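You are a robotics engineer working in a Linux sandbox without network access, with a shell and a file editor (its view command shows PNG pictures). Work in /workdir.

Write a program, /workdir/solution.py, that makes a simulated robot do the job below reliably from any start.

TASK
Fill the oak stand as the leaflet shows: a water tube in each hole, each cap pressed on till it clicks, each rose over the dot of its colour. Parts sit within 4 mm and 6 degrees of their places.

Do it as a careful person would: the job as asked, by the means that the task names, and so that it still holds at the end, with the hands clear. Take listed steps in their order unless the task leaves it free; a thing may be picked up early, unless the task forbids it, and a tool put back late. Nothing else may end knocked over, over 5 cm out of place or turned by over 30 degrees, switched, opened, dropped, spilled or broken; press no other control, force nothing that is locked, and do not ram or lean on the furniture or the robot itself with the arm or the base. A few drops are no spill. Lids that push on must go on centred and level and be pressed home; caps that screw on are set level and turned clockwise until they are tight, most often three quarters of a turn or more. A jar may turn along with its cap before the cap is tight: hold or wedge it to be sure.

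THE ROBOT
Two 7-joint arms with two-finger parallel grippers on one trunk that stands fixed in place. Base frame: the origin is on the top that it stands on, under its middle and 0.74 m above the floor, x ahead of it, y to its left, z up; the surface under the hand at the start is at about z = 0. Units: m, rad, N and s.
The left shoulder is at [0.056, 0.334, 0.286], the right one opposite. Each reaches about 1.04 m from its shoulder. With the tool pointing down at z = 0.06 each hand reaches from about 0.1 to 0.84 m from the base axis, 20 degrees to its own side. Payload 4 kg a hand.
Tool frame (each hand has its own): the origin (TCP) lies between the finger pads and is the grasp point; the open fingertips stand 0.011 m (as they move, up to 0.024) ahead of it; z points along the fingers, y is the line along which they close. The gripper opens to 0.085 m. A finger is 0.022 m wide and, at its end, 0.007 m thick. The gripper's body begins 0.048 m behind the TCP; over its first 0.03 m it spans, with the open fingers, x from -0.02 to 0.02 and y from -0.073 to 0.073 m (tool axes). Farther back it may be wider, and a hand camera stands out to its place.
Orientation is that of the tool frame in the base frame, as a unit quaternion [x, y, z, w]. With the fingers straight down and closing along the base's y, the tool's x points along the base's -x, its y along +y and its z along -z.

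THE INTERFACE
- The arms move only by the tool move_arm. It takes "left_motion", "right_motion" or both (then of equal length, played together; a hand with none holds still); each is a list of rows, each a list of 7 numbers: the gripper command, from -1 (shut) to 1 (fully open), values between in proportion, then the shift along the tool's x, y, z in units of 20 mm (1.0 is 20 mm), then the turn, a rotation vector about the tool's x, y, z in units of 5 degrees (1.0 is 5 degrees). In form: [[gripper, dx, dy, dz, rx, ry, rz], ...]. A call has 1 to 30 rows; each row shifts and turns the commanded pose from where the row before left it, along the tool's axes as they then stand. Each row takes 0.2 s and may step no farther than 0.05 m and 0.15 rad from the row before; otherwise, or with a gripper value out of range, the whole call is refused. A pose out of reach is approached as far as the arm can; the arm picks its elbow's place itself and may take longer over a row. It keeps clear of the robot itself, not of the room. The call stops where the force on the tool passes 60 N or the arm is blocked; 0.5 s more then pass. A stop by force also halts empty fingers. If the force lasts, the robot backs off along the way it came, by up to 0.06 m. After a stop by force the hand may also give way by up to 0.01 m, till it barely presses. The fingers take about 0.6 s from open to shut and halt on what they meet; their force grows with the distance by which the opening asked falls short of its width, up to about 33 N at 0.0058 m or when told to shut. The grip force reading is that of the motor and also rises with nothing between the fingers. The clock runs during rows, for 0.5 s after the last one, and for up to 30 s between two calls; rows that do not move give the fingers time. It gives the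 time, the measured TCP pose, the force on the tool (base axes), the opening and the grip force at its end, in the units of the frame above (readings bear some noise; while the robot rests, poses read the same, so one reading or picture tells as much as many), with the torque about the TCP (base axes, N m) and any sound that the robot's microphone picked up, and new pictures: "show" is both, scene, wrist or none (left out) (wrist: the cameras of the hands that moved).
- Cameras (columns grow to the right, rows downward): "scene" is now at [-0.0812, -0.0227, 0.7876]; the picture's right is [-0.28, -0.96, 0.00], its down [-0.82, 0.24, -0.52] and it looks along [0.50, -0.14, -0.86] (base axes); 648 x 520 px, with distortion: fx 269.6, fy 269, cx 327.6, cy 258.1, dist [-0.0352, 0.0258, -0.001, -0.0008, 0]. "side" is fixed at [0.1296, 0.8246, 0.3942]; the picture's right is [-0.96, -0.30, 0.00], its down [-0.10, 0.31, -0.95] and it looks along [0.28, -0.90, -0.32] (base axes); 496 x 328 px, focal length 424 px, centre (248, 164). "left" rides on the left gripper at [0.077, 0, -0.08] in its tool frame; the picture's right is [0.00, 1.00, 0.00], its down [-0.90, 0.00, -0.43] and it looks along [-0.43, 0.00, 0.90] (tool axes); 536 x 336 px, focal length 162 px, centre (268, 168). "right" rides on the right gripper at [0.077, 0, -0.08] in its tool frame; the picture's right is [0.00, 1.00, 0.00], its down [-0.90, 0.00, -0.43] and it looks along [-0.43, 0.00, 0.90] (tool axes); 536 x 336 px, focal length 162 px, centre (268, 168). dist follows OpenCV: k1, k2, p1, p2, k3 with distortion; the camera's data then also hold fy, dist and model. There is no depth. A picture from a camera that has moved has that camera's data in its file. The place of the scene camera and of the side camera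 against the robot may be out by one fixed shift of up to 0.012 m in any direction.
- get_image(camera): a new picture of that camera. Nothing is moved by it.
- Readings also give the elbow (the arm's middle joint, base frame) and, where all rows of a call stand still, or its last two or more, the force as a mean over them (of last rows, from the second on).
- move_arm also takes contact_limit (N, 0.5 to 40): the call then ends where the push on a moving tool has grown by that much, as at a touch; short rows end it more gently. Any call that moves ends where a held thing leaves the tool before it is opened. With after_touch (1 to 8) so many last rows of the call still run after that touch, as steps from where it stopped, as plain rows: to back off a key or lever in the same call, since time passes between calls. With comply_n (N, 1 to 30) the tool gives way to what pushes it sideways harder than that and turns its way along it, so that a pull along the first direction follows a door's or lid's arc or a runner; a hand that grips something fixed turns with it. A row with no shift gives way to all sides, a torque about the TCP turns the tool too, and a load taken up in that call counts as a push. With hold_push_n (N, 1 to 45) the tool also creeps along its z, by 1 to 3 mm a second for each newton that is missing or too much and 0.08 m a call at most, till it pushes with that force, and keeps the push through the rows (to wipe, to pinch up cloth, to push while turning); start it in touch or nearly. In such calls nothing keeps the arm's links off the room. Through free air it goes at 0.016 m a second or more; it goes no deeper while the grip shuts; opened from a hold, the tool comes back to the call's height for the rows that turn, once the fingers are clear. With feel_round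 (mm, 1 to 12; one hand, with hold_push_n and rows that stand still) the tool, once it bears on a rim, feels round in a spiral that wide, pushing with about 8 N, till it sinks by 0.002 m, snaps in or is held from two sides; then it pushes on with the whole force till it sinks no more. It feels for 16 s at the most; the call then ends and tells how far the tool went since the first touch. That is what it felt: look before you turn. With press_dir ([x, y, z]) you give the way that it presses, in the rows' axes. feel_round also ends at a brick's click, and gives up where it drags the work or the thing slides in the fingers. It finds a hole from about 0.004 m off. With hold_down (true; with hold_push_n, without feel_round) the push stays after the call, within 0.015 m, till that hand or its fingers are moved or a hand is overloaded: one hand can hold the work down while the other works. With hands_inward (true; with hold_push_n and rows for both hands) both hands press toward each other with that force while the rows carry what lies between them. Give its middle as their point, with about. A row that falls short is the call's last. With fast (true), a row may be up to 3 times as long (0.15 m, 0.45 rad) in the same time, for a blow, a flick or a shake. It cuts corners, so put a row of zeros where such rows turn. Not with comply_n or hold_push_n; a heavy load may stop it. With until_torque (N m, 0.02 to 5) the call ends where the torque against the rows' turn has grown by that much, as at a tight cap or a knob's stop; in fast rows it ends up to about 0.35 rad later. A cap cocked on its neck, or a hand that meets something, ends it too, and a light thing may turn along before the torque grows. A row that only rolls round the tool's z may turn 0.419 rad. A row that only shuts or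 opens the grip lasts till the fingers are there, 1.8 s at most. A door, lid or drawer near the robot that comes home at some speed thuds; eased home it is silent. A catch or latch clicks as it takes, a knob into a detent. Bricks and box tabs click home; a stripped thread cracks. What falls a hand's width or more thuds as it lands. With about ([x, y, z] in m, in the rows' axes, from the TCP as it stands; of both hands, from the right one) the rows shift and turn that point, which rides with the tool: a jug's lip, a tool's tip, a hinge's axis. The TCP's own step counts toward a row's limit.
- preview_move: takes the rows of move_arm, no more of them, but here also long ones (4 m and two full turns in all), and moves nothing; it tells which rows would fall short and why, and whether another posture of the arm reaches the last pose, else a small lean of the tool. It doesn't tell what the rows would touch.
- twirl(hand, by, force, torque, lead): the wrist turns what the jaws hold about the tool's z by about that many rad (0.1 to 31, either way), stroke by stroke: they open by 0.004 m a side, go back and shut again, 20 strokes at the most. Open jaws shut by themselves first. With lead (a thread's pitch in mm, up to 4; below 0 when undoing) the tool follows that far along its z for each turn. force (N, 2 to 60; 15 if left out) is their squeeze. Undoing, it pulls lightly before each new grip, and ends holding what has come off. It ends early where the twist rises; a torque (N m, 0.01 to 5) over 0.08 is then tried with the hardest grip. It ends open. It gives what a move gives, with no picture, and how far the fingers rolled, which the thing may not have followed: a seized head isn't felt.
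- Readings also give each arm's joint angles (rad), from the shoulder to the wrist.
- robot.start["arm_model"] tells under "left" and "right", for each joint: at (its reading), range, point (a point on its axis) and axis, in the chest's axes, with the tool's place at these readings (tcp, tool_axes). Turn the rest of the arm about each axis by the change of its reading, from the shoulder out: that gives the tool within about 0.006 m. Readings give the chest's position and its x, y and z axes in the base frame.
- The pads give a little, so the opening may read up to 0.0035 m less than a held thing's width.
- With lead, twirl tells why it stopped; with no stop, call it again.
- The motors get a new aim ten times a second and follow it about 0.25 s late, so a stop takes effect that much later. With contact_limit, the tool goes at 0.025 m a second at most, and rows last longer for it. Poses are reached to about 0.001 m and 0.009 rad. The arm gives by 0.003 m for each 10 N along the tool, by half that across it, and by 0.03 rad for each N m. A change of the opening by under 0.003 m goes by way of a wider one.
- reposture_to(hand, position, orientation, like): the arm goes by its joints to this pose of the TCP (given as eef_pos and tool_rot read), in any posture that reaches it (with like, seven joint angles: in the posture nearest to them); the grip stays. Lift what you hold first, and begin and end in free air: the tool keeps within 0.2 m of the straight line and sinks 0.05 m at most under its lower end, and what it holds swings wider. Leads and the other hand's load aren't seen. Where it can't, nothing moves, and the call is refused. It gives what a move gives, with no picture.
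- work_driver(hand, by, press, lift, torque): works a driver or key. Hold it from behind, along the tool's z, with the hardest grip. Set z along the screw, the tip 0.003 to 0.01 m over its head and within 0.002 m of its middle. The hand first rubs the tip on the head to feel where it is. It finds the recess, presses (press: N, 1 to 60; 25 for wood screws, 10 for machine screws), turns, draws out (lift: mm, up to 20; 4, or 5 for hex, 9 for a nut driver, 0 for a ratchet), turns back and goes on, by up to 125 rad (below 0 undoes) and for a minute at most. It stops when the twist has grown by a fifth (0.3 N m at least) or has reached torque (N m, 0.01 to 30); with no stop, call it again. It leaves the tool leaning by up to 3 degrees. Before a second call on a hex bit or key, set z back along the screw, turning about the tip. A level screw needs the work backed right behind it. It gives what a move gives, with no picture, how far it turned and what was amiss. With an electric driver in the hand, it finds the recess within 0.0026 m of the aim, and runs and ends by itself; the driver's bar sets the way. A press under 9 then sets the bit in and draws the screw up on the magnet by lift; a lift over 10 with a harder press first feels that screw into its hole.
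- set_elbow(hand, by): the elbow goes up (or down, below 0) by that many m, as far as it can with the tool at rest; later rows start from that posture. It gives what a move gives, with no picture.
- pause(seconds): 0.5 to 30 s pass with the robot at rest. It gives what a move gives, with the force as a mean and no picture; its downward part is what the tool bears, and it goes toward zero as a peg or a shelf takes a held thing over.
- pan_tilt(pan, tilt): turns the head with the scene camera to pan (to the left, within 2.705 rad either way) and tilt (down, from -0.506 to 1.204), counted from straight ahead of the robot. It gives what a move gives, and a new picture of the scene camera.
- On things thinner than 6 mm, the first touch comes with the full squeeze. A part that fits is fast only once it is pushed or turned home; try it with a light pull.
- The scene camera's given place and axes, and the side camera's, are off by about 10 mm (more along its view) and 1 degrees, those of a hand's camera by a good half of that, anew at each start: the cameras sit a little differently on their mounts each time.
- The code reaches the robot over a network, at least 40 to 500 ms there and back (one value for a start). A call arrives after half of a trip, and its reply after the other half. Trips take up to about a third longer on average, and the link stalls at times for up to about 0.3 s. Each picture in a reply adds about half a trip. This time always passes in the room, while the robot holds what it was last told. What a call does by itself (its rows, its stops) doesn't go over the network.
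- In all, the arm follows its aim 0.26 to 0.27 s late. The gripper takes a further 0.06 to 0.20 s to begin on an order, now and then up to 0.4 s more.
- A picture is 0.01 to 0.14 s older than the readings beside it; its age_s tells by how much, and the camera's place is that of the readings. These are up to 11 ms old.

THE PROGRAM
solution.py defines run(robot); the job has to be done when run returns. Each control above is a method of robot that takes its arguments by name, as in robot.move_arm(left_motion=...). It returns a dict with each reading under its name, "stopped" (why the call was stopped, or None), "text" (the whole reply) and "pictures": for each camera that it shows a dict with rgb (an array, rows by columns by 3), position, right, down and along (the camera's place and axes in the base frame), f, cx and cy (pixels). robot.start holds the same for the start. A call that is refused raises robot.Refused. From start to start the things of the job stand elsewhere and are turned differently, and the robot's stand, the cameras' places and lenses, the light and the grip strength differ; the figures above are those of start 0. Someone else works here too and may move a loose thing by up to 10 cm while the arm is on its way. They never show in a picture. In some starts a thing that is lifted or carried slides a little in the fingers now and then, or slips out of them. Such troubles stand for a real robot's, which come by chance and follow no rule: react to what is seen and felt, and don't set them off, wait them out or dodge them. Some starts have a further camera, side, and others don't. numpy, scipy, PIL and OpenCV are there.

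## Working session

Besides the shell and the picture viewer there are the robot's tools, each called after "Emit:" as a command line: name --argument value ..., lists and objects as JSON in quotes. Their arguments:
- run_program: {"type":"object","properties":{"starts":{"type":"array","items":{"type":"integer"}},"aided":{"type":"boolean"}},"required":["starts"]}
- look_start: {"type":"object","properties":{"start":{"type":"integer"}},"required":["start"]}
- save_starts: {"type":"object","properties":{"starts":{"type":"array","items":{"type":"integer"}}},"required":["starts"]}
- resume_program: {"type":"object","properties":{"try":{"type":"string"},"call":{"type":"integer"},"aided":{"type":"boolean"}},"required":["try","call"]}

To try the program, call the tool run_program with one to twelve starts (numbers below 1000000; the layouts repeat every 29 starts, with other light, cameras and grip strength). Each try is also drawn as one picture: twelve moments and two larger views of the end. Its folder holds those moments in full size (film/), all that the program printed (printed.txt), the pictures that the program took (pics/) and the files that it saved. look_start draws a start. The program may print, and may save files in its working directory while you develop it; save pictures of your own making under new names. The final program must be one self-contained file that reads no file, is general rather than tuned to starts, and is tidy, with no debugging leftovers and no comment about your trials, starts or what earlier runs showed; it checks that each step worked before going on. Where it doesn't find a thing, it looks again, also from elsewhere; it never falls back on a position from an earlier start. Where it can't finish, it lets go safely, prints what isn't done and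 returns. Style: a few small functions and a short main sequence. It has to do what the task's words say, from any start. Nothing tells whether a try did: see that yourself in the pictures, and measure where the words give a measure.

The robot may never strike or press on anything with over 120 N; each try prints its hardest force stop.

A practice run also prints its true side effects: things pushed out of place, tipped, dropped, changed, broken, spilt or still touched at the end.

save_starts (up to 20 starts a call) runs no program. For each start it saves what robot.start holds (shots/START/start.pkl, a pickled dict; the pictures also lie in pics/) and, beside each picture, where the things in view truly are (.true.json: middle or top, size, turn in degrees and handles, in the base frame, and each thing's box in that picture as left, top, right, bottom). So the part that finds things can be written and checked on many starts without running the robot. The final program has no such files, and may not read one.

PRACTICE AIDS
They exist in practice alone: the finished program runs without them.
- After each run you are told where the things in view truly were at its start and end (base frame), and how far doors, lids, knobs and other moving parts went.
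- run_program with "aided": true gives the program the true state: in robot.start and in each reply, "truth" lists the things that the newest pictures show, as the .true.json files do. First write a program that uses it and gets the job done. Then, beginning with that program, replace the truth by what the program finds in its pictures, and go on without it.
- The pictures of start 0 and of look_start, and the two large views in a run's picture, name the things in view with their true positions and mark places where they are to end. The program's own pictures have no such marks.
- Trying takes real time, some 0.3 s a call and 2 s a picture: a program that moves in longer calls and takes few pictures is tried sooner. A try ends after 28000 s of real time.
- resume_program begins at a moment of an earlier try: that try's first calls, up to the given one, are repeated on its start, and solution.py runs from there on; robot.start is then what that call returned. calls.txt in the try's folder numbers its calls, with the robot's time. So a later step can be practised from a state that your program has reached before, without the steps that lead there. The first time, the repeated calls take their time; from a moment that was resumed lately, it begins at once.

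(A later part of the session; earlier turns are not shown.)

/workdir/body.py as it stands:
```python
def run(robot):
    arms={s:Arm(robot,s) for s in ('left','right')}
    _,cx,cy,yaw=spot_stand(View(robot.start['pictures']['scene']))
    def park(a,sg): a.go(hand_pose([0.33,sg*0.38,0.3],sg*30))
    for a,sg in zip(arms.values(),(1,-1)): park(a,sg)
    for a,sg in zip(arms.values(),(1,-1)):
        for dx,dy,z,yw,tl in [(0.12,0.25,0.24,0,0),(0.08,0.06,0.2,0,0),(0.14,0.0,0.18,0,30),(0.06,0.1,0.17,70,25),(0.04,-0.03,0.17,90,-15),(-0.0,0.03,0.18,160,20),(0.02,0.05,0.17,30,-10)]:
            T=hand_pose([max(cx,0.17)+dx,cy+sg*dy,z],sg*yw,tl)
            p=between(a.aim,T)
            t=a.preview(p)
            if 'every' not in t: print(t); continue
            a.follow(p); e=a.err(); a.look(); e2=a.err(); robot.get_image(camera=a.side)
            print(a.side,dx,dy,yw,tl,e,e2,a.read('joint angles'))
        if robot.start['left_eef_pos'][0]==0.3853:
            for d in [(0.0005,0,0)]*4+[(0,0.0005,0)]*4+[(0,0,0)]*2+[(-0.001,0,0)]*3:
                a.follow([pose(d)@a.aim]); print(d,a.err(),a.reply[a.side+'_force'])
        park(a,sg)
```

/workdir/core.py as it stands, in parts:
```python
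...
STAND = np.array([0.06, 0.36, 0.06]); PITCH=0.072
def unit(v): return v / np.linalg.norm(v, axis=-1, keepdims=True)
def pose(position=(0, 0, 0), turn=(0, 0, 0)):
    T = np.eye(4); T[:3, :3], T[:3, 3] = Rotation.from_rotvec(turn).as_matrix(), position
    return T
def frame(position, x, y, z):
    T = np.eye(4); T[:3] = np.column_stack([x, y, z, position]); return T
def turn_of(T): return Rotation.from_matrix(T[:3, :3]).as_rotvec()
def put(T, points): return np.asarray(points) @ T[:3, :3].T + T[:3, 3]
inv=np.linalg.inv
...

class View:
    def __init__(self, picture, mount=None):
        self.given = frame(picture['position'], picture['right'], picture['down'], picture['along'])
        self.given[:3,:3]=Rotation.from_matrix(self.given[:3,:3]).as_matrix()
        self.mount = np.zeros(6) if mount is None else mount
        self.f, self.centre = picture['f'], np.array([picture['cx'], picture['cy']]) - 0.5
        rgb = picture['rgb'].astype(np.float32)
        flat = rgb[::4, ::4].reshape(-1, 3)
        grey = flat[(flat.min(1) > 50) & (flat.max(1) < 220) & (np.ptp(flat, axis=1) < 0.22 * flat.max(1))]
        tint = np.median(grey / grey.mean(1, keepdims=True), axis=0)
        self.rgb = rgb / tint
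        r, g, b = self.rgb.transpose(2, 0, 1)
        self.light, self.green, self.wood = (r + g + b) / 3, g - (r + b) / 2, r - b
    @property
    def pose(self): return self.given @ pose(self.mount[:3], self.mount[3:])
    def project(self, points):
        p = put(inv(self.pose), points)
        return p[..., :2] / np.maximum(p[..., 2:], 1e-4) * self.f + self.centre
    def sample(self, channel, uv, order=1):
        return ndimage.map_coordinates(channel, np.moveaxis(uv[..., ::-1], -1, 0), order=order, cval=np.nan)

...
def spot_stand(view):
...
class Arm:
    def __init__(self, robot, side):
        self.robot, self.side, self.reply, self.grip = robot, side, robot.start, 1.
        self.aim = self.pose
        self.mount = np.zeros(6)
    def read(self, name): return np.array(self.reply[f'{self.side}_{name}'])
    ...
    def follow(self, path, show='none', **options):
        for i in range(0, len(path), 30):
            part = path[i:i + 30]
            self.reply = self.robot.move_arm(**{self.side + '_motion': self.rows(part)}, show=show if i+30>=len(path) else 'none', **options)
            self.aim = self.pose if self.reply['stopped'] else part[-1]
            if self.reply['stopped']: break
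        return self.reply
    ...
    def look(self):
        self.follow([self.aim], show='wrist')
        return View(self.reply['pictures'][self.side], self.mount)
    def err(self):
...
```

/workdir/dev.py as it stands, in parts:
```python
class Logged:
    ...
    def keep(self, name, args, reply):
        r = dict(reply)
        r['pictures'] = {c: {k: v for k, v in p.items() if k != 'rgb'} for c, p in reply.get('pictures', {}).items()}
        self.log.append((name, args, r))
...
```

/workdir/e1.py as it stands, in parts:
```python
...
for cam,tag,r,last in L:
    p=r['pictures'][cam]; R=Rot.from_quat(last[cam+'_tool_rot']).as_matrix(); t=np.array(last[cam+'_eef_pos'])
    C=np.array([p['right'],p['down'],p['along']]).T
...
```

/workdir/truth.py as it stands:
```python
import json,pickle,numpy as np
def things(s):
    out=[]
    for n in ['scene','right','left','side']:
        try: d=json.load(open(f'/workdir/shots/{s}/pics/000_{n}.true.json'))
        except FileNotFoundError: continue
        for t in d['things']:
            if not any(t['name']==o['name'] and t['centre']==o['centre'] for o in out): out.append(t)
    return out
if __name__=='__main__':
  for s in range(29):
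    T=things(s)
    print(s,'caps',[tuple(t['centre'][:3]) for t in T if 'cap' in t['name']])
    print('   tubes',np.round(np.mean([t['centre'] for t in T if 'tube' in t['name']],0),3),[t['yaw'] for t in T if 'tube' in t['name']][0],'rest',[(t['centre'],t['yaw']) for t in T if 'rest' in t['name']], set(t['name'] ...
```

View /workdir/v/a.png

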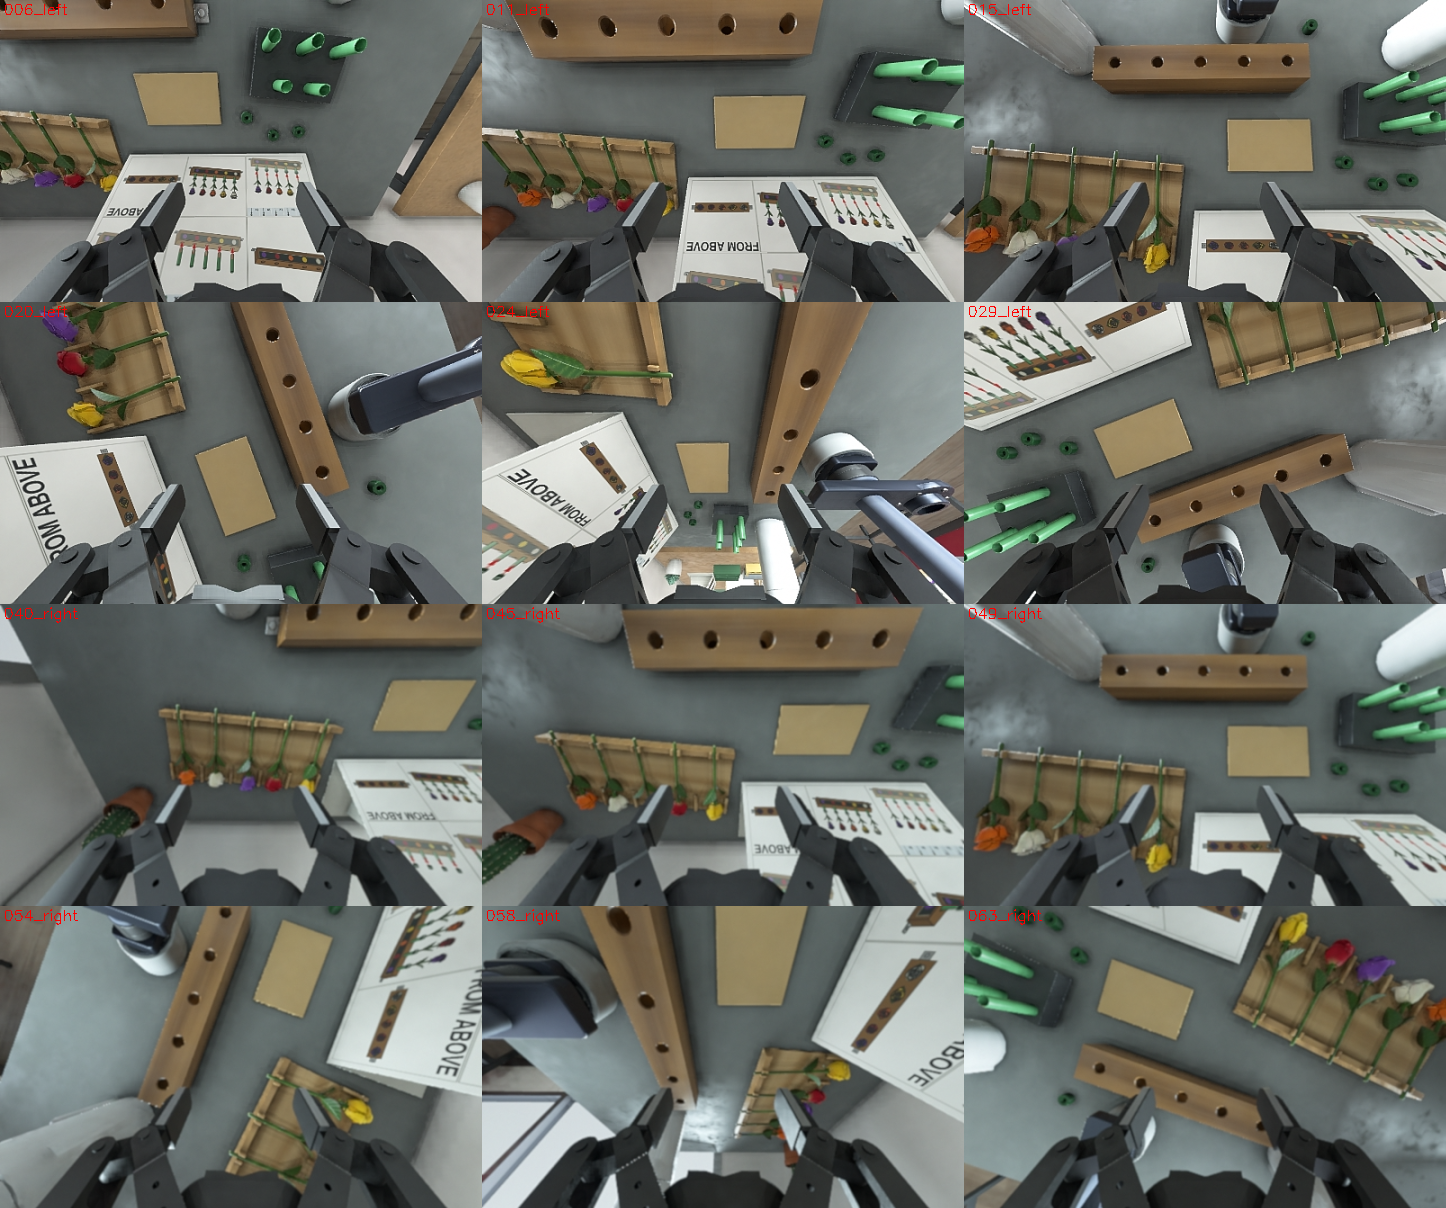

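```bash
cd /workdir; cat > load.py <<'E'
import pickle,cv2,numpy as np,os,glob
def load(run):
    L=pickle.load(open(f'/workdir/runs/{run}/log.pkl','rb'))
    for cam in ('left','right','scene','side'):
        files=sorted(glob.glob(f'/workdir/runs/{run}/pics/*_{cam}.png'),key=lambda f:int(os.path.basename(f).split('_')[0]))
        ps=[r['pictures'][cam] for n,a,r in L if cam in r['pictures']]
        if len(ps)!=len(files): print('mismatch',cam,len(ps),len(files))
        for p,f in zip(ps,files): p['file']=f
    return L
def pic(L,i,cam):
    p=dict(L[i][2]['pictures'][cam]); p['rgb']=cv2.imread(p['file'])[...,::-1].copy(); return p
E
cat > fit.py <<'E'
from core import *
from itertools import product
def box(size): return np.array(list(product((-.5,.5),repeat=3)))*size
def outline(view, points, spacing):
    """Points along the projected outline of a convex body: 3D points, pixels and outward normals."""
    uv = view.project(points)
    order = cv2.convexHull(uv.astype(np.float32), returnPoints=False)[:, 0]
    order = np.append(order, order[0])
    side = np.diff(uv[order], axis=0)
    run = np.append(0, np.cumsum(np.linalg.norm(side, axis=1)))
    at = np.linspace(0, run[-1], int(np.clip(run[-1] / spacing, 24, 600)), endpoint=False) + 1e-3
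    k = np.searchsorted(run, at) - 1
    share = ((at - run[k]) / (run[k + 1] - run[k]))[:, None]
    mix = np.zeros((len(at), len(points)))
    mix[np.arange(len(at)), order[k]] = 1 - share[:, 0]; mix[np.arange(len(at)), order[k+1]] = share[:, 0]
    return mix, unit(side[k][:, ::-1] * [1, -1])
def edges(view, channel, uv, normal, reach, least):
    """Where the channel falls most steeply along each normal."""
    t = np.arange(-reach - 1.5, reach + 1.51, 0.25)
    along = normal[:, ::-1] * [1, -1]
    profile = np.mean([view.sample(channel, (uv + s * along)[:, None] + t[:, None] * normal[:, None]) for s in (-1, 0, 1)], axis=0)
    fall = np.nan_to_num(profile[:, :-8] - profile[:, 8:]); t=t[4:-4]
    k = (fall * (1 - 0.3 * (t / reach) ** 2))[:, 2:-2].argmax(1) + 2
    peak = fall[np.arange(len(k)), k]
    weight = np.clip(fall - 0.5 * peak[:, None], 0, None) * (abs(t - t[k][:, None]) <= 2) + 1e-9
    shift = weight @ t / weight.sum(1)
    good = (peak > least) & (abs(shift) < reach) & np.isfinite(profile).all(1)
    return uv + shift[:, None] * normal, good
E
cat > e3.py <<'E'
from fit import *
from load import *
import sys
np.set_printoptions(precision=2,suppress=True,linewidth=170)
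def calib(run,free=False,draw=False):
  L=load(run)
  _,cx,cy,yaw=spot_stand(View(pic(L,0,'scene')))
  res={}
  for cam in ('left','right'):
    M=[];D=[];V=[]
    mount=np.zeros(6)
    for i,(n,a,r) in enumerate(L):
        if cam in r['pictures'] and n=='move_arm':
            v=View(pic(L,i,cam),mount); v2=View(pic(L,i+1,cam),mount)
            T=pose(r[cam+'_eef_pos'],Rotation.from_quat(r[cam+'_tool_rot']).as_rotvec())
            m=inv(T)@v.pose; M.append([*m[:3,3],*turn_of(m)]); d=inv(v.pose)@v2.pose; D.append([*d[:3,3],*turn_of(d)]); V.append(v2)
    print(run,cam,np.mean(M,0)*1000,np.std(M,0)*1000,np.std(D,0)*1000)
    b=max((spot_stand(v) for v in V))
    x=np.array([0,0,0,0,0,0,b[1],b[2],b[3],0.06,0.36,0.06,161.6,0])
    def body(x):
        mount[:]=x[:6]
        for v in V: v.f=x[12]
        return put(pose([x[6],x[7],x[11]/2],Z*x[8]),box(x[9:12]))
    for reach in (12,8,5,3,2,2):
        P=body(x); obs=[]
        for v in V:
            if (put(inv(v.pose),P)[:,2]<0.02).any(): continue
            mix,n=outline(v,P,2); uv=v.project(mix@P); e,g=edges(v,v.wood,uv,n,reach,12)
            obs.append((v,mix[g],n[g],e[g]))
        def f(x):
            P=body(x)
            w=0.001 if (free and reach<5) else 1e-6
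            return np.concatenate([((v.project(m@P)-e)*n).sum(1)+x[13] for v,m,n,e in obs]+[x[:3]/0.005,x[3:6]/0.01,(x[9:12]-[0.06,0.36,0.06])/w/10,[(x[12]-161.6)/(w*1e4),x[13]/(w*1e3)]])
        s=least_squares(f,x,loss='cauchy',f_scale=reach/6,x_scale='jac'); x=s.x
    r=f(x)[:-11]
    print('   mount',x[:3]*1000,np.degrees(x[3:6]),'stand',x[6:8]*1000,np.degrees(x[8:9]),x[9:12]*1000,x[12:],'n',len(obs),len(r),'med',np.median(abs(r)).round(2))
    res[cam]=(V,x)
  return res
if __name__=='__main__':
  for run in ['005_start0','005_start8','005_start6','005_start20']:
    calib(run,True)
E
time python3 e3.py
```

```text
005_start0 left [  77.03    0.35  -80.14 -349.63 -348.59 1541.99] [0.44 0.26 0.16 0.95 1.96 0.66] [0.   0.   0.03 0.08 0.06 0.03]
   mount [0.61 0.91 7.47] [ 0.56 -0.2   0.32] stand [214.41 -78.96] [-0.08] [ 60.83 360.17  52.13] [163.29  -0.22] n 7 2136 med 0.11
005_start0 right [  76.7     0.41  -79.84 -348.6  -347.47 1541.75] [0.61 0.25 0.34 0.93 1.14 0.77] [0.03 0.03 0.07 0.09 0.04 0.06]
   mount [-4.62 -6.09 -8.66] [-0.6   0.44 -0.23] stand [215.39 -79.02] [0.05] [ 61.16 361.18  51.53] [161.84  -0.26] n 7 1984 med 0.11
005_start8 left [  76.58   -0.11  -80.22 -349.37 -348.73 1542.43] [0.44 0.31 0.19 0.9  0.95 0.91] [0.05 0.04 0.04 0.07 0.03 0.07]
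   mount [ 1.75 -0.69  4.81] [-0.38 -0.56  0.37] stand [115.44 -79.41] [-0.03] [ 61.08 360.48  52.4 ] [162.38  -0.62] n 7 1728 med 0.1
005_start8 right [  76.6    -0.39  -79.81 -349.03 -348.23 1541.81] [0.33 0.65 0.22 0.54 1.07 0.27] [0.   0.03 0.04 0.1  0.08 0.05]
   mount [ 0.42 -2.11 -5.96] [ 0.   -0.57 -0.24] stand [115.04 -80.6 ] [0.01] [ 61.47 360.31  52.08] [162.5   -0.69] n 7 1753 med 0.14
005_start6 left [  77.36   -0.35  -80.26 -348.24 -349.39 1543.19] [0.45 0.58 0.18 0.86 0.62 0.57] [0.   0.04 0.07 0.08 0.09 0.04]
   mount [ 0.06 -3.67 -6.58] [ 0.34 -0.69 -0.57] stand [ 214.66 -131.19] [-0.03] [ 62.97 362.95  52.82] [162.38  -1.02] n 7 1958 med 0.13
005_start6 right [  77.7    -0.15  -79.63 -348.57 -350.37 1543.41] [0.37 0.63 0.2  1.01 1.2  0.16] [0.03 0.04 0.01 0.08 0.07 0.05]
   mount [-5.57  4.12 -5.06] [0.18 0.35 0.59] stand [ 213.39 -129.27] [-0.03] [ 61.72 362.58  51.23] [163.71  -0.43] n 6 1650 med 0.16
005_start20 left [  76.12   -0.13  -77.46 -349.07 -349.54 1542.54] [0.3  0.64 0.38 1.05 0.99 1.34] [0.   0.04 0.05 0.06 0.06 0.05]
   mount [  3.72   3.26 -24.73] [ 1.67 -0.2  -0.31] stand [ 164.47 -223.89] [0.38] [ 71.23 227.23  57.67] [163.38  -2.44] n 7 230 med 0.85
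005_start20 right [  77.79    0.28  -79.64 -350.11 -348.81 1542.51] [0.41 0.68 0.34 0.72 0.98 0.62] [0.   0.   0.   0.07 0.12 0.06]
   mount [ 0.81 -1.52 -0.24] [ 0.08  0.15 -0.02] stand [ 163.96 -178.67] [-0.01] [ 61.51 361.46  51.21] [162.27  -0.53] n 6 1640 med 0.16
real	0m9.705s
user	0m12.315s
sys	0m0.363s
```

```bash
cd /workdir; cat > e4.py <<'E'
from fit import *
from load import *
np.set_printoptions(precision=2,suppress=True,linewidth=170)
for run in ['005_start0','005_start8','005_start6','005_start20']:
  L=load(run)
  for cam in ('left','right'):
    A=[];b=[];d=[]
    for i,(n,a,r) in enumerate(L):
        if cam in r['pictures'] and n in('move_arm','start'):
            v=View(pic(L,i,cam))
            T=pose(r[cam+'_eef_pos'],Rotation.from_quat(r[cam+'_tool_rot']).as_rotvec())
            A.append(np.hstack([T[:3,:3],np.eye(3)])); b.append(v.pose[:3,3]-T[:3,3]); d.append((inv(T)@v.pose)[:3,3])
    A=np.vstack(A);b=np.hstack(b); x=np.linalg.lstsq(A,b)[0]
    print(run,cam,x*1000,np.std(A@x-b)*1000)
    if run=='005_start20': print(np.array(d).T*1000)
import pickle
for s in range(0,29,2):
    r=pickle.load(open(f'shots/{s}/start.pkl','rb'));o=[]
    for cam in ('left','right'):
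        T=pose(r[cam+'_eef_pos'],Rotation.from_quat(r[cam+'_tool_rot']).as_rotvec())
        o.append((inv(T)@View(r['pictures'][cam]).pose)[:3,3]*1000); o.append((np.array(r['arm_model'][cam]['tcp'])+r['chest position']-T[:3,3])*1000)
    print(s,*o)
E
python3 e4.py
```

```text
005_start0 left [ 76.93  -0.02 -79.42  -0.42   0.42   0.77] 0.10489754886374114
005_start0 right [ 76.87  -0.07 -79.9    0.71   0.45  -0.05] 0.16526278448783596
005_start8 left [ 76.9    0.07 -80.02   0.64   0.19   0.21] 0.11847415835776079
005_start8 right [ 77.02  -0.02 -80.12   0.09  -0.9   -0.36] 0.14540061888114664
005_start6 left [ 77.     0.14 -79.75   0.16  -0.92   0.52] 0.12011097927896347
005_start6 right [ 76.89   0.04 -80.11  -1.08   0.34  -0.37] 0.15080220217060186
005_start20 left [ 75.54   0.05 -77.18  -0.48  -0.82   0.34] 0.16604983245693464
[[ 75.9   76.1   76.05  76.12  76.5   76.4   75.5   76.18]
 [ -0.9   -0.79  -1.    -0.53   0.47   0.35   0.82  -0.2 ]
 [-77.6  -77.4  -77.65 -77.18 -76.83 -78.02 -77.3  -77.85]]
005_start20 right [ 76.9   -0.05 -80.26  -0.82   0.91  -0.56] 0.19072494654802896
[[ 77.44  77.82  77.86  77.19  77.77  77.56  78.56]
 [  0.7    0.84   0.9    0.61  -0.32  -0.95   0.6 ]
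 [-79.76 -79.69 -79.74 -79.44 -79.04 -80.16 -79.79]]
0 [ 77.44   0.4  -80.26] [0.1 0.1 0. ] [ 76.2   0.5 -80. ] [0.  0.1 0. ]
2 [ 76.3   0.1 -80.4] [0.  0.2 0. ] [ 77.3  -0.8 -79.6] [ 0.   0.2 -0.1]
4 [ 77.3   0.3 -80.5] [ 0.1 -0.2  0.2] [ 76.44   0.5  -79.75] [-0.4 -0.1  0. ]
6 [ 76.7  -0.8 -80. ] [ 0.1  0.1 -0.2] [ 78.04   0.3  -79.96] [-0.1  0.2  0. ]
8 [ 76.14   0.35 -80.35] [ 0.1 -0.1  0.1] [ 76.9  -1.  -79.7] [-0.4  0.   0. ]
10 [ 76.    0.5 -80.4] [ 0.  -0.2  0.1] [ 76.84  -1.4  -80.15] [-0.3 -0.1  0.2]
12 [ 76.6   0.  -80.2] [ 0.1 -0.5  0.2] [ 77.1  -0.9 -79.6] [ 0.  -0.4  0.2]
14 [ 76.24  -0.01 -80.25] [ 0.1 -0.2  0.3] [ 77.14  -0.5  -79.95] [-0.1 -0.2  0.2]
16 [ 77.1  -0.7 -80.3] [ 0.1  0.  -0.2] [ 78.    0.7 -79.7] [ 0. -0.  0.]
18 [ 76.4  -1.  -80.3] [ 0.  -0.1 -0.1] [ 78.34  -0.04 -79.96] [-0.1  0.1 -0.1]
20 [ 75.9  -0.9 -77.6] [0.  0.  0.1] [ 77.44   0.7  -79.76] [-0.1 -0.2  0. ]
22 [ 76.3   0.3 -80.3] [0.2 0.2 0.2] [ 76.84  -0.9  -79.85] [ 0.1 -0.1  0.2]
24 [ 76.64   0.85 -80.35] [ 0.1 -0.1  0.2] [ 76.4  -1.  -79.8] [ 0.  -0.3  0.2]
26 [ 77.2    0.85 -80.1 ] [ 0.4 -0.1  0. ] [ 76.3   0.4 -79.4] [ 0.  -0.1 -0.2]
28 [ 76.   -0.1 -80.1] [ 0.1 -0.1 -0.2] [ 77.7  -0.8 -79.8] [-0.3 -0.2 -0.2]
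```

```bash
cd /workdir; python3 - <<'E'
s=open('core.py').read()
s=s.replace("""    def __init__(self, picture, mount=None):
        self.given = frame(picture['position'], picture['right'], picture['down'], picture['along'])
        self.given[:3,:3]=Rotation.from_matrix(self.given[:3,:3]).as_matrix()
""","""    def __init__(self, picture, mount=None, hand=None):
        self.given = frame(picture['position'], picture['right'], picture['down'], picture['along'])
        self.given[:3,:3]=Rotation.from_matrix(self.given[:3,:3]).as_matrix()
        if hand is not None: self.given = hand @ EYE
        self.hand = hand
""")
s=s.replace("class View:","EYE = frame([0.077, 0, -0.08], Y, unit(np.array([-0.9025, 0, -0.4307])), unit(np.array([-0.4307, 0, 0.9025])))\nclass View:")
s=s.replace("return View(self.reply['pictures'][self.side], self.mount)","return View(self.reply['pictures'][self.side], self.mount, self.pose)")
open('core.py','w').write(s)
E
cat >> fit.py <<'E'
def lathe(profile, n=32):
    a = np.arange(n) * 2 * np.pi / n
    return np.vstack([np.column_stack([r * np.cos(a), r * np.sin(a), np.full(n, z)]) for r, z in profile])
def toolpose(r,cam): return pose(r[cam+'_eef_pos'],Rotation.from_quat(r[cam+'_tool_rot']).as_rotvec())
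E
cat > e3.py <<'E'
from fit import *
from load import *
from truth import things
import sys
np.set_printoptions(precision=2,suppress=True,linewidth=170)
def calib(run,free=(0,0,0),H=0.052,quiet=False):
  L=load(run)
  _,cx,cy,yaw=spot_stand(View(pic(L,0,'scene')))
  res={}
  for cam in ('left','right'):
    mount=np.zeros(6)
    V=[View(pic(L,i,cam),mount,toolpose(r,cam)) for i,(n,a,r) in enumerate(L) if cam in r['pictures'] and n=='move_arm']
    b=max(b for b in (spot_stand(v) for v in V) if np.hypot(b[1]-cx,b[2]-cy)<0.036)
    x=np.array([0,0,0,0,0,0,b[1],b[2],b[3],0.06,0.36,H,161.6,0])
    def body(x):
        mount[:]=x[:6]
        for v in V: v.f=x[12]
        return put(pose([x[6],x[7],x[11]/2],Z*x[8]),box(x[9:12]))
    for reach in (12,8,5,3,2,2):
        P=body(x); obs=[]
        for v in V:
            if (put(inv(v.pose),P)[:,2]<0.02).any(): continue
            mix,n=outline(v,P,2); uv=v.project(mix@P); e,g=edges(v,v.wood,uv,n,reach,12)
            obs.append((v,mix[g],n[g],e[g]))
        def f(x):
            P=body(x)
            w=np.where(np.array(free)*(reach<5),0.001,1e-7)
            return np.concatenate([((v.project(m@P)-e)*n).sum(1)+x[13] for v,m,n,e in obs]+[x[:3]/0.005,x[3:6]/0.01,(x[9:12]-[0.06,0.36,H])/w[0]/10,[(x[12]-161.6)/(w[1]*1e4),x[13]/(w[2]*1e3)]])
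        s=least_squares(f,x,loss='cauchy',f_scale=reach/6,x_scale='jac'); x=s.x
    r=f(x)[:-11]
    if not quiet: print(run,cam[0],'mount',x[:3]*1000,np.degrees(x[3:6]),'stand',x[6:8]*1000,np.degrees(x[8:9]),x[9:12]*1000,x[12:],'n',len(obs),len(r),'med',np.median(abs(r)).round(2))
    res[cam]=(V,x,body(x))
  return res
if __name__=='__main__':
 for free in [(1,0,1),(1,0,0)]:
  for run in ['005_start0','005_start8','005_start6','005_start20']:
    res=calib(run,free)
E
time python3 e3.py
```

```text
005_start0 l mount [1.23 0.44 9.15] [ 0.47 -0.32  0.18] stand [214.81 -80.27] [-0.01] [ 60.08 360.19  52.1 ] [161.6    0.08] n 7 2144 med 0.13
005_start0 r mount [-5.31 -5.73 -9.63] [-0.52  0.53 -0.17] stand [214.4  -79.67] [-0.03] [ 61.   362.02  52.38] [161.6   -0.15] n 7 1985 med 0.13
005_start8 l mount [ 2.25 -1.01  6.59] [-0.39 -0.64  0.17] stand [115.47 -80.08] [0.12] [ 60.62 358.65  52.49] [161.6   -0.67] n 7 1727 med 0.12
005_start8 r mount [-0.34 -1.88 -5.59] [ 0.03 -0.41 -0.21] stand [114.92 -79.81] [-0.03] [ 61.37 360.34  52.97] [161.6   -0.72] n 7 1760 med 0.16
005_start6 l mount [-0.65 -4.05 -4.57] [ 0.31 -0.6  -0.48] stand [ 214.84 -129.97] [-0.02] [ 61.79 360.91  52.19] [161.6   -0.67] n 7 1976 med 0.12
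005_start6 r mount [-6.01  2.89 -1.41] [-0.04  0.37  0.71] stand [ 214.49 -129.17] [-0.09] [ 60.47 361.43  50.88] [161.6   -0.02] n 6 1673 med 0.17
005_start20 l mount [  0.74  -1.4  -13.98] [ 0.84 -0.09  0.24] stand [ 164.81 -179.9 ] [-0.14] [ 63.12 361.51  53.23] [161.6   -1.12] n 7 1712 med 0.1
005_start20 r mount [ 1.37 -0.71 -0.59] [0.12 0.1  0.14] stand [ 165.09 -179.18] [-0.16] [ 62.01 361.72  53.27] [161.6   -0.83] n 6 1645 med 0.15
005_start0 l mount [1.21 0.59 9.1 ] [ 0.5  -0.32  0.17] stand [214.82 -80.28] [-0.01] [ 60.27 360.39  52.21] [161.6   0. ] n 7 2144 med 0.13
005_start0 r mount [-5.33 -5.92 -9.53] [-0.56  0.54 -0.18] stand [214.39 -79.68] [-0.02] [ 60.62 361.69  52.2 ] [161.6  -0. ] n 7 1985 med 0.13
005_start8 l mount [ 2.55 -2.11  6.6 ] [-0.6  -0.71  0.23] stand [115.04 -80.22] [0.07] [ 59.58 358.38  51.06] [161.6  -0. ] n 7 1726 med 0.15
005_start8 r mount [-0.52 -3.65 -4.87] [-0.29 -0.34 -0.36] stand [114.68 -80.12] [0.09] [ 60.05 358.94  51.06] [161.6  -0. ] n 7 1811 med 0.2
005_start6 l mount [-0.78 -5.1  -3.87] [ 0.11 -0.59 -0.4 ] stand [ 214.83 -129.85] [-0.08] [ 59.98 358.91  51.35] [161.6  -0. ] n 7 1963 med 0.14
005_start6 r mount [-6.02  2.83 -1.33] [-0.05  0.37  0.71] stand [ 214.51 -129.17] [-0.08] [ 60.41 361.31  50.83] [161.6  -0. ] n 6 1672 med 0.17
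005_start20 l mount [  0.75  -3.89 -12.68] [ 0.38 -0.12  0.4 ] stand [ 164.73 -179.59] [-0.24] [ 59.56 357.44  51.59] [161.6  -0. ] n 7 1739 med 0.22
005_start20 r mount [ 0.7  -2.93 -0.46] [-0.29  0.2   0.1 ] stand [ 164.54 -179.26] [-0.1] [ 60.14 360.28  51.81] [161.6  -0. ] n 6 1632 med 0.21
real	0m15.771s
user	0m20.890s
sys	0m0.318s
```

```bash
cd /workdir; cat > e5.py <<'E'
from fit import *
from load import *
from truth import things
np.set_printoptions(precision=2,suppress=True,linewidth=170)
def calib(run,sig,H=0.052,draw=None):
  L=load(run)
  _,cx,cy,yaw=spot_stand(View(pic(L,0,'scene')))
  res={}
  for cam in ('left','right'):
    mount=np.zeros(6)
    V=[View(pic(L,i,cam),mount,toolpose(r,cam)) for i,(n,a,r) in enumerate(L) if cam in r['pictures'] and n=='move_arm']
    b=max(b for b in (spot_stand(v) for v in V) if np.hypot(b[1]-cx,b[2]-cy)<0.036)
    x0=np.array([0,0,0,0,0,0,b[1],b[2],b[3],0.06,0.36,H,161.6,0,0,0,0]);x=x0.copy()
    def proj(v,P,x):
        p=put(inv(v.pose),P); q=p[:,:2]/p[:,2:]; q=q*(1+x[14]*np.minimum((q**2).sum(1,keepdims=True),4))
        return q*x[12]+v.centre+x[15:17]
    def body(x):
        mount[:]=x[:6]
        return put(pose([x[6],x[7],x[11]/2],Z*x[8]),box(x[9:12]))
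    for reach in (12,8,5,3,2,2):
        P=body(x); obs=[]
        for v in V:
            if (put(inv(v.pose),P)[:,2]<0.02).any(): continue
            mix,n=outline(v,P,2); uv=proj(v,mix@P,x); e,g=edges(v,v.wood,uv,n,reach,12)
            obs.append((v,mix[g],n[g],e[g]))
        S=np.array([.005]*3+[.01]*3+[1,1,1]+list(np.array(sig)*(reach<5)+1e-7))
        def f(x):
            P=body(x)
            return np.concatenate([((proj(v,m@P,x)-e)*n).sum(1)+x[13] for v,m,n,e in obs]+[(x-x0)/S*0.3])
        s=least_squares(f,x,loss='cauchy',f_scale=reach/6,x_scale='jac'); x=s.x
    r=f(x)[:-17]
    print(run[4:],cam[0],'m',x[:3]*1000,np.degrees(x[3:6]),'st',x[6:8]*1000,np.degrees(x[8:9]),x[9:12]*1000,x[12:14],round(x[14],4),x[15:],'med',np.median(abs(r)).round(3))
    if draw==(run,cam):
        ims=[]
        for v,m,n,e in obs[1:7]:
            im=cv2.resize(v.rgb.clip(0,255).astype('u1'),None,fx=1.4,fy=1.4); rr=((proj(v,m@body(x),x)-e)*n).sum(1)+x[13]
            for p,k,q in zip(e,n,rr): cv2.line(im,tuple(((p+.5)*1.4).astype(int)),tuple(((p+.5-k*q*20)*1.4).astype(int)),(255,0,0),1)
            ims.append(im)
        cv2.imwrite('v/a.png',np.vstack([np.hstack(ims[i:i+2]) for i in (0,2,4)])[...,::-1])
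for sig in [(0,0,0,0,1,0,0,0),(0,0,0,5,1,0,0,0),(0,0,0,5,1,0.1,5,5)]:
  print(sig)
  for run in ['005_start0','005_start8','005_start6','005_start20']:
    res=calib(run,sig,draw=('005_start6','left') if sig[3]==0 else None)
E
time python3 e5.py
```

```text
(0, 0, 0, 0, 1, 0, 0, 0)
start0 l m [1.22 0.35 9.3 ] [ 0.45 -0.33  0.19] st [214.83 -80.25] [-0.02] [ 60. 360.  52.] [161.6    0.11] 0.0 [ 0. -0.] med 0.127
start0 r m [-5.21 -6.   -8.56] [-0.56  0.54 -0.22] st [214.58 -79.72] [0.02] [ 60. 360.  52.] [161.6    0.16] 0.0 [-0.  0.] med 0.137
start8 l m [ 2.46 -1.27  5.52] [-0.47 -0.66  0.15] st [114.8  -80.34] [0.15] [ 60. 360.  52.] [161.6   -0.24] 0.0 [0. 0.] med 0.149
start8 r m [-0.62 -2.33 -5.53] [-0.06 -0.36 -0.29] st [114.49 -79.98] [0.05] [ 60. 360.  52.] [161.6   -0.11] -0.0 [-0. -0.] med 0.195
start6 l m [-0.66 -4.72 -5.06] [ 0.15 -0.58 -0.47] st [ 214.59 -129.96] [-0.02] [ 60. 360.  52.] [161.6    0.01] 0.0 [0. 0.] med 0.15
start6 r m [-5.64  4.11 -1.34] [0.21 0.29 0.75] st [ 214.68 -129.41] [-0.16] [ 60. 360.  52.] [161.6    0.01] 0.0 [-0. -0.] med 0.186
start20 l m [  0.94  -3.74 -14.38] [ 0.39 -0.11  0.31] st [ 164.24 -179.79] [-0.14] [ 60. 360.  52.] [161.6   -0.13] 0.0 [0. 0.] med 0.234
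start20 r m [ 0.65 -2.78 -0.29] [-0.26  0.21  0.13] st [ 164.65 -179.22] [-0.14] [ 60. 360.  52.] [161.6   -0.02] 0.0 [-0. -0.] med 0.219
(0, 0, 0, 5, 1, 0, 0, 0)
start0 l m [1.17 0.43 8.25] [ 0.47 -0.32  0.2 ] st [214.82 -80.25] [-0.04] [ 60. 360.  52.] [162.41   0.12] 0.0 [ 0. -0.] med 0.12
start0 r m [-5.21 -5.96 -8.29] [-0.55  0.54 -0.21] st [214.58 -79.73] [0.01] [ 60. 360.  52.] [161.39   0.16] 0.0 [-0.  0.] med 0.133
start8 l m [ 2.31 -1.14  5.28] [-0.44 -0.64  0.17] st [114.81 -80.33] [0.14] [ 60. 360.  52.] [161.81  -0.23] 0.0 [0. 0.] med 0.149
start8 r m [-0.66 -2.36 -5.39] [-0.07 -0.35 -0.28] st [114.49 -79.96] [0.04] [ 60. 360.  52.] [161.5   -0.12] -0.0 [-0. -0.] med 0.193
start6 l m [-0.57 -4.62 -3.73] [ 0.18 -0.6  -0.49] st [ 214.58 -129.9 ] [0.01] [ 60. 360.  52.] [160.53   0.03] 0.0 [0. 0.] med 0.144
start6 r m [-5.67  3.94  0.05] [0.16 0.3  0.76] st [ 214.72 -129.45] [-0.17] [ 60. 360.  52.] [160.56  -0.02] 0.0 [-0. -0.] med 0.176
start20 l m [  1.07  -3.74 -13.66] [ 0.38 -0.14  0.29] st [ 164.21 -179.77] [-0.13] [ 60. 360.  52.] [160.99  -0.11] -0.0 [0. 0.] med 0.235
start20 r m [ 0.6  -2.58 -1.25] [-0.2   0.22  0.15] st [ 164.75 -179.07] [-0.17] [ 60. 360.  52.] [162.53  -0.04] 0.0 [-0. -0.] med 0.214
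(0, 0, 0, 5, 1, 0.1, 5, 5)
start0 l m [1.38 0.23 8.72] [ 0.58 -0.32  0.2 ] st [214.78 -80.21] [-0.04] [ 60. 360.  52.] [161.96   0.14] 0.001 [ 0.15 -0.51] med 0.125
start0 r m [-5.38 -5.86 -8.94] [-0.51  0.6  -0.23] st [214.51 -79.74] [0.03] [ 60. 360.  52.] [161.61   0.18] 0.0019 [ 0.07 -0.07] med 0.129
start8 l m [ 3.23 -1.25  5.86] [-0.44 -0.66  0.14] st [114.72 -80.34] [0.15] [ 60. 360.  52.] [161.28  -0.2 ] 0.0002 [ 0.55 -0.1 ] med 0.146
start8 r m [-2.15 -3.35 -3.33] [ 0.01 -0.42 -0.16] st [114.5  -79.74] [-0.03] [ 60. 360.  52.] [160.25  -0.04] -0.0018 [-1.15 -0.92] med 0.192
start6 l m [-0.54 -4.22 -4.42] [ 0.1  -0.6  -0.45] st [ 214.57 -129.78] [-0.02] [ 60. 360.  52.] [160.84   0.02] 0.001 [0.05 0.5 ] med 0.136
start6 r m [-5.46  3.4   2.76] [0.73 0.24 0.84] st [ 215.09 -129.08] [-0.25] [ 60. 360.  52.] [159.21   0.05] 0.0003 [-0.15 -2.18] med 0.177
start20 l m [  1.59  -3.09 -14.01] [-0.2   0.25  0.51] st [ 164.17 -178.76] [-0.29] [ 60. 360.  52.] [160.99  -0.12] -0.0048 [1.66 2.12] med 0.213
start20 r m [-0.89 -3.03  0.54] [-0.1   0.06  0.09] st [ 164.61 -179.4 ] [-0.11] [ 60. 360.  52.] [160.95   0.05] -0.0005 [-1.65 -0.71] med 0.156
real	0m25.399s
user	0m34.586s
sys	0m0.716s
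```

View /workdir/v/a.png

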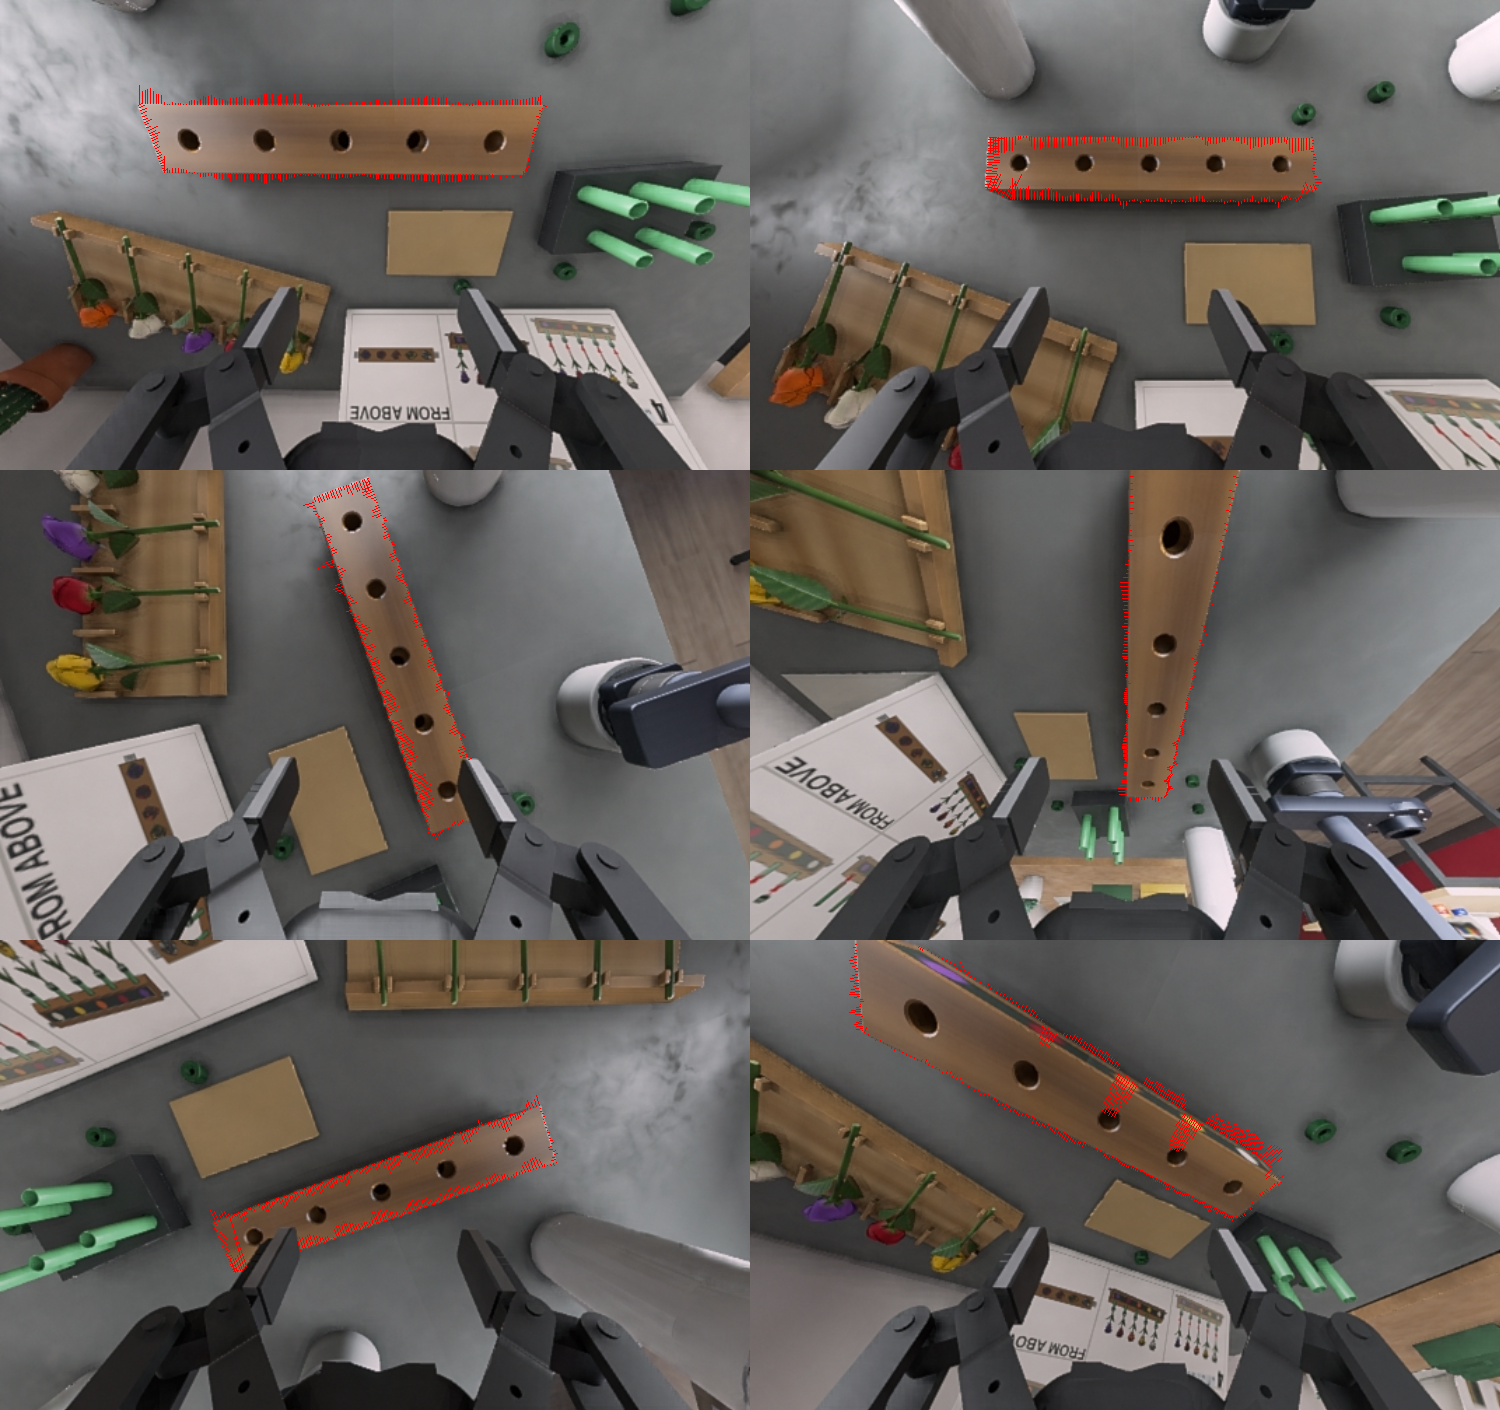

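```bash
cd /workdir; cat >> fit.py <<'E'

def fit(shape, start, views, slack, channel='green', reaches=(8, 4, 2, 2), least=6, mount=None, keep=None):
    """Pose of a convex shape whose outline best follows the edges in the views."""
    slack = np.array(slack, float)
    if mount is not None:
        slack = np.append(slack, [0.007] * 3 + [0.012] * 3)
    first = np.append(np.zeros(6), [] if mount is None else mount)
    free = slack > 0
    def placed(x):
        change = first.copy(); change[free] = x
        if mount is not None: mount[:] = change[6:]
        return start @ pose(change[:3], change[3:6])
    def misses(x):
        T = placed(x)
        return np.concatenate([((v.project(put(T, p)) - e) * n).sum(1) for v, p, n, e in seen] + [x / slack[free] * 0.5])
    x = first[free]
    for reach in reaches:
        T, seen, count = placed(x), [], 0
        for view in views:
            if put(inv(view.pose) @ T, shape)[:, 2].min() < 0.01: continue
            mix, normal = outline(view, put(T, shape), 1.5)
            points = mix @ shape
            uv = view.project(put(T, points))
            edge, good = edges(view, getattr(view, channel), uv, normal, reach, least)
            shown = np.isfinite(view.sample(view.light, uv)) & (True if keep is None else keep(points))
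            good &= shown; count += shown.sum()
            seen.append((view, points[good], normal[good], edge[good]))
        x = least_squares(misses, x, loss='cauchy', f_scale=reach / 5, x_scale=slack[free], max_nfev=12).x
    r=misses(x)[:-free.sum()]
    fit.last=(seen,r)
    return placed(x), np.sum(abs(r) < 1) / max(count, 30)
E
cat > e6.py <<'E'
from fit import *
from load import *
from truth import things
np.set_printoptions(precision=2,suppress=True,linewidth=170)
STAND[2]=0.052
def calib(L,cam,top=True,Hfree=0):
    _,cx,cy,yaw=spot_stand(View(pic(L,0,'scene')))
    mount=np.zeros(6)
    V=[View(pic(L,i,cam),mount,toolpose(r,cam)) for i,(n,a,r) in enumerate(L) if cam in r['pictures'] and n=='move_arm']
    b=max(b for b in (spot_stand(v) for v in V) if np.hypot(b[1]-cx,b[2]-cy)<0.036)
    T,sc=fit(box(STAND)-Z*STAND[2]/2,pose([b[1],b[2],STAND[2]],Z*b[3]),V,[.02,.02,Hfree,0,0,.1],'wood',(12,8,5,3,2,2),12,mount,(lambda p:p[:,2]>-1e-4) if top else None)
    return V,T,sc,mount
if __name__=='__main__':
  for run in ['005_start0','005_start8','005_start6','005_start20']:
    L=load(run);s=int(run.split('start')[1])
    for cam in ('left','right'):
      for top,Hf in((True,0.01),(True,0),(False,0)):
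        V,T,sc,m=calib(L,cam,top,Hf)
        E={'cap':[],'tube':[]}
        if not Hf:
         for t in things(s):
            c=np.array(t['centre'])
            if 'cap' in t['name']:
                c[2]=0.0065
                P,q=fit(lathe([(0.012,-.0065),(0.012,.0055),(0.011,0.0065)]),pose(c),V,[.01,.01,.01,0,0,0],reaches=(4,2,2),least=4)
                if q>0.4: E['cap'].append([*(P[:3,3]-c)*1000,np.median(fit.last[1])])
            if 'tube' in t['name'] and cam=='left':
                P,q=fit(lathe([(0.0085,-.015),(0.0085,.04)]),pose(c),V,[.01,.01,.01,0,0,0],reaches=(4,2,2),keep=lambda p:p[:,2]>-0.01)
                E['tube'].append([*(P[:3,3]-c)*1000,np.median(fit.last[1])])
        print(run[4:],cam[0],top,m[:3]*1000,np.degrees(m[3:]),T[:3,3]*1000,round(sc,2),*[(k,len(e),np.mean(e,0)) for k,e in E.items() if e])
E
time python3 e6.py | sed 's/array//g'
```

```text
start0 l True [1.02 1.05 9.47] [ 0.64 -0.27  0.12] [214.98 -80.29  52.49] 0.98
start0 l True [1.04 0.6  9.88] [ 0.55 -0.29  0.17] [215.   -80.24  52.  ] 0.98 ('cap', 5, ([-0.06,  0.09, -0.15,  0.43])) ('tube', 5, ([-0.51, -1.42,  0.44,  0.08]))
start0 l False [1.21 0.32 9.71] [ 0.46 -0.33  0.22] [214.88 -80.2   52.  ] 0.97 ('cap', 5, ([0.09, 0.05, 0.05, 0.43])) ('tube', 5, ([-0.25, -1.34,  0.55,  0.06]))
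start0 r True [-5.18 -5.62 -8.39] [-0.48  0.54 -0.18] [214.71 -79.76  52.41] 0.96
start0 r True [-5.17 -5.93 -8.05] [-0.53  0.55 -0.21] [214.74 -79.82  52.  ] 0.96 ('cap', 5, ([-0.43,  2.23, -0.85,  0.49]))
start0 r False [-5.35 -6.14 -8.15] [-0.59  0.58 -0.24] [214.61 -79.91  52.  ] 0.96 ('cap', 5, ([-0.59,  2.31, -0.88,  0.48]))
start8 l True [ 1.73 -0.88  5.03] [-0.41 -0.56  0.2 ] [114.99 -80.34  52.07] 0.92
start8 l True [ 1.75 -0.93  5.08] [-0.42 -0.57  0.21] [114.99 -80.32  52.  ] 0.92 ('cap', 4, ([-0.73,  0.54, -0.15,  0.35])) ('tube', 5, ([-1.11,  0.26, -0.44,  0.1 ]))
start8 l False [ 2.3  -1.58  4.52] [-0.56 -0.61  0.13] [114.38 -80.43  52.  ] 0.93 ('cap', 4, ([-1.22,  0.56,  0.39,  0.35])) ('tube', 5, ([-1.69,  0.72, -0.28,  0.11]))
start8 r True [-0.25 -2.4  -5.65] [-0.07 -0.45 -0.1 ] [114.75 -79.49  52.09] 0.9
start8 r True [-0.27 -2.45 -5.59] [-0.08 -0.44 -0.12] [114.74 -79.53  52.  ] 0.9 ('cap', 4, ([-0.01,  4.12, -3.  ,  0.5 ]))
start8 r False [-0.63 -2.66 -6.06] [-0.14 -0.36 -0.27] [114.29 -79.85  52.  ] 0.92 ('cap', 4, ([-0.84,  4.97, -3.38,  0.5 ]))
start6 l True [-0.95 -4.86 -4.5 ] [ 0.13 -0.55 -0.45] [ 214.85 -129.89   51.53] 0.93
start6 l True [-0.96 -4.49 -4.89] [ 0.19 -0.53 -0.48] [ 214.82 -129.96   52.  ] 0.93 ('cap', 5, ([ 0.26,  2.36, -1.6 ,  0.47])) ('tube', 5, ([-0.47, -0.04, -0.06, -0.09]))
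start6 l False [-0.67 -4.72 -5.05] [ 0.15 -0.58 -0.46] [ 214.6  -129.95   52.  ] 0.94 ('cap', 5, ([ 0.29,  2.17, -1.45,  0.48])) ('tube', 5, ([-0.42,  0.06, -0.02, -0.09]))
start6 r True [-5.74  3.99 -0.38] [0.28 0.28 0.68] [ 214.6  -129.69   51.29] 0.92
start6 r True [-5.52  4.88 -0.94] [0.45 0.21 0.72] [ 214.59 -129.73   52.  ] 0.92 ('cap', 4, ([-3.94,  6.97, -5.43,  0.38]))
start6 r False [-5.63  4.1  -1.35] [0.21 0.28 0.75] [ 214.67 -129.45   52.  ] 0.93 ('cap', 4, ([-3.61,  7.09, -4.86,  0.38]))
start20 l True [  0.64  -3.35 -14.28] [ 0.43 -0.05  0.33] [ 164.52 -179.7    51.9 ] 0.9
start20 l True [  0.64  -3.28 -14.36] [ 0.44 -0.05  0.32] [ 164.51 -179.72   52.  ] 0.9 ('cap', 5, ([ 1.27,  1.38, -1.3 ,  0.51])) ('tube', 5, ([-0.31,  1.06, -0.89, -0.14]))
start20 l False [  1.18  -3.74 -14.7 ] [ 0.37 -0.14  0.3 ] [ 164.15 -179.84   52.  ] 0.84 ('cap', 5, ([ 1.17,  1.41, -0.97,  0.52])) ('tube', 5, ([-0.47,  1.16, -1.06, -0.14]))
start20 r True [ 0.98 -0.29  0.36] [0.26 0.15 0.2 ] [ 165.22 -178.9    52.7 ] 0.9
start20 r True [ 0.75 -1.2   0.79] [0.09 0.21 0.16] [ 165.16 -178.96   52.  ] 0.9 ('cap', 5, ([1.02, 0.99, 1.14, 0.49]))
start20 r False [ 0.72 -2.71 -0.34] [-0.25  0.2   0.13] [ 164.69 -179.17   52.  ] 0.91 ('cap', 5, ([1.2 , 2.02, 1.23, 0.45]))
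real	0m29.228s
user	0m34.918s
sys	0m0.635s
```

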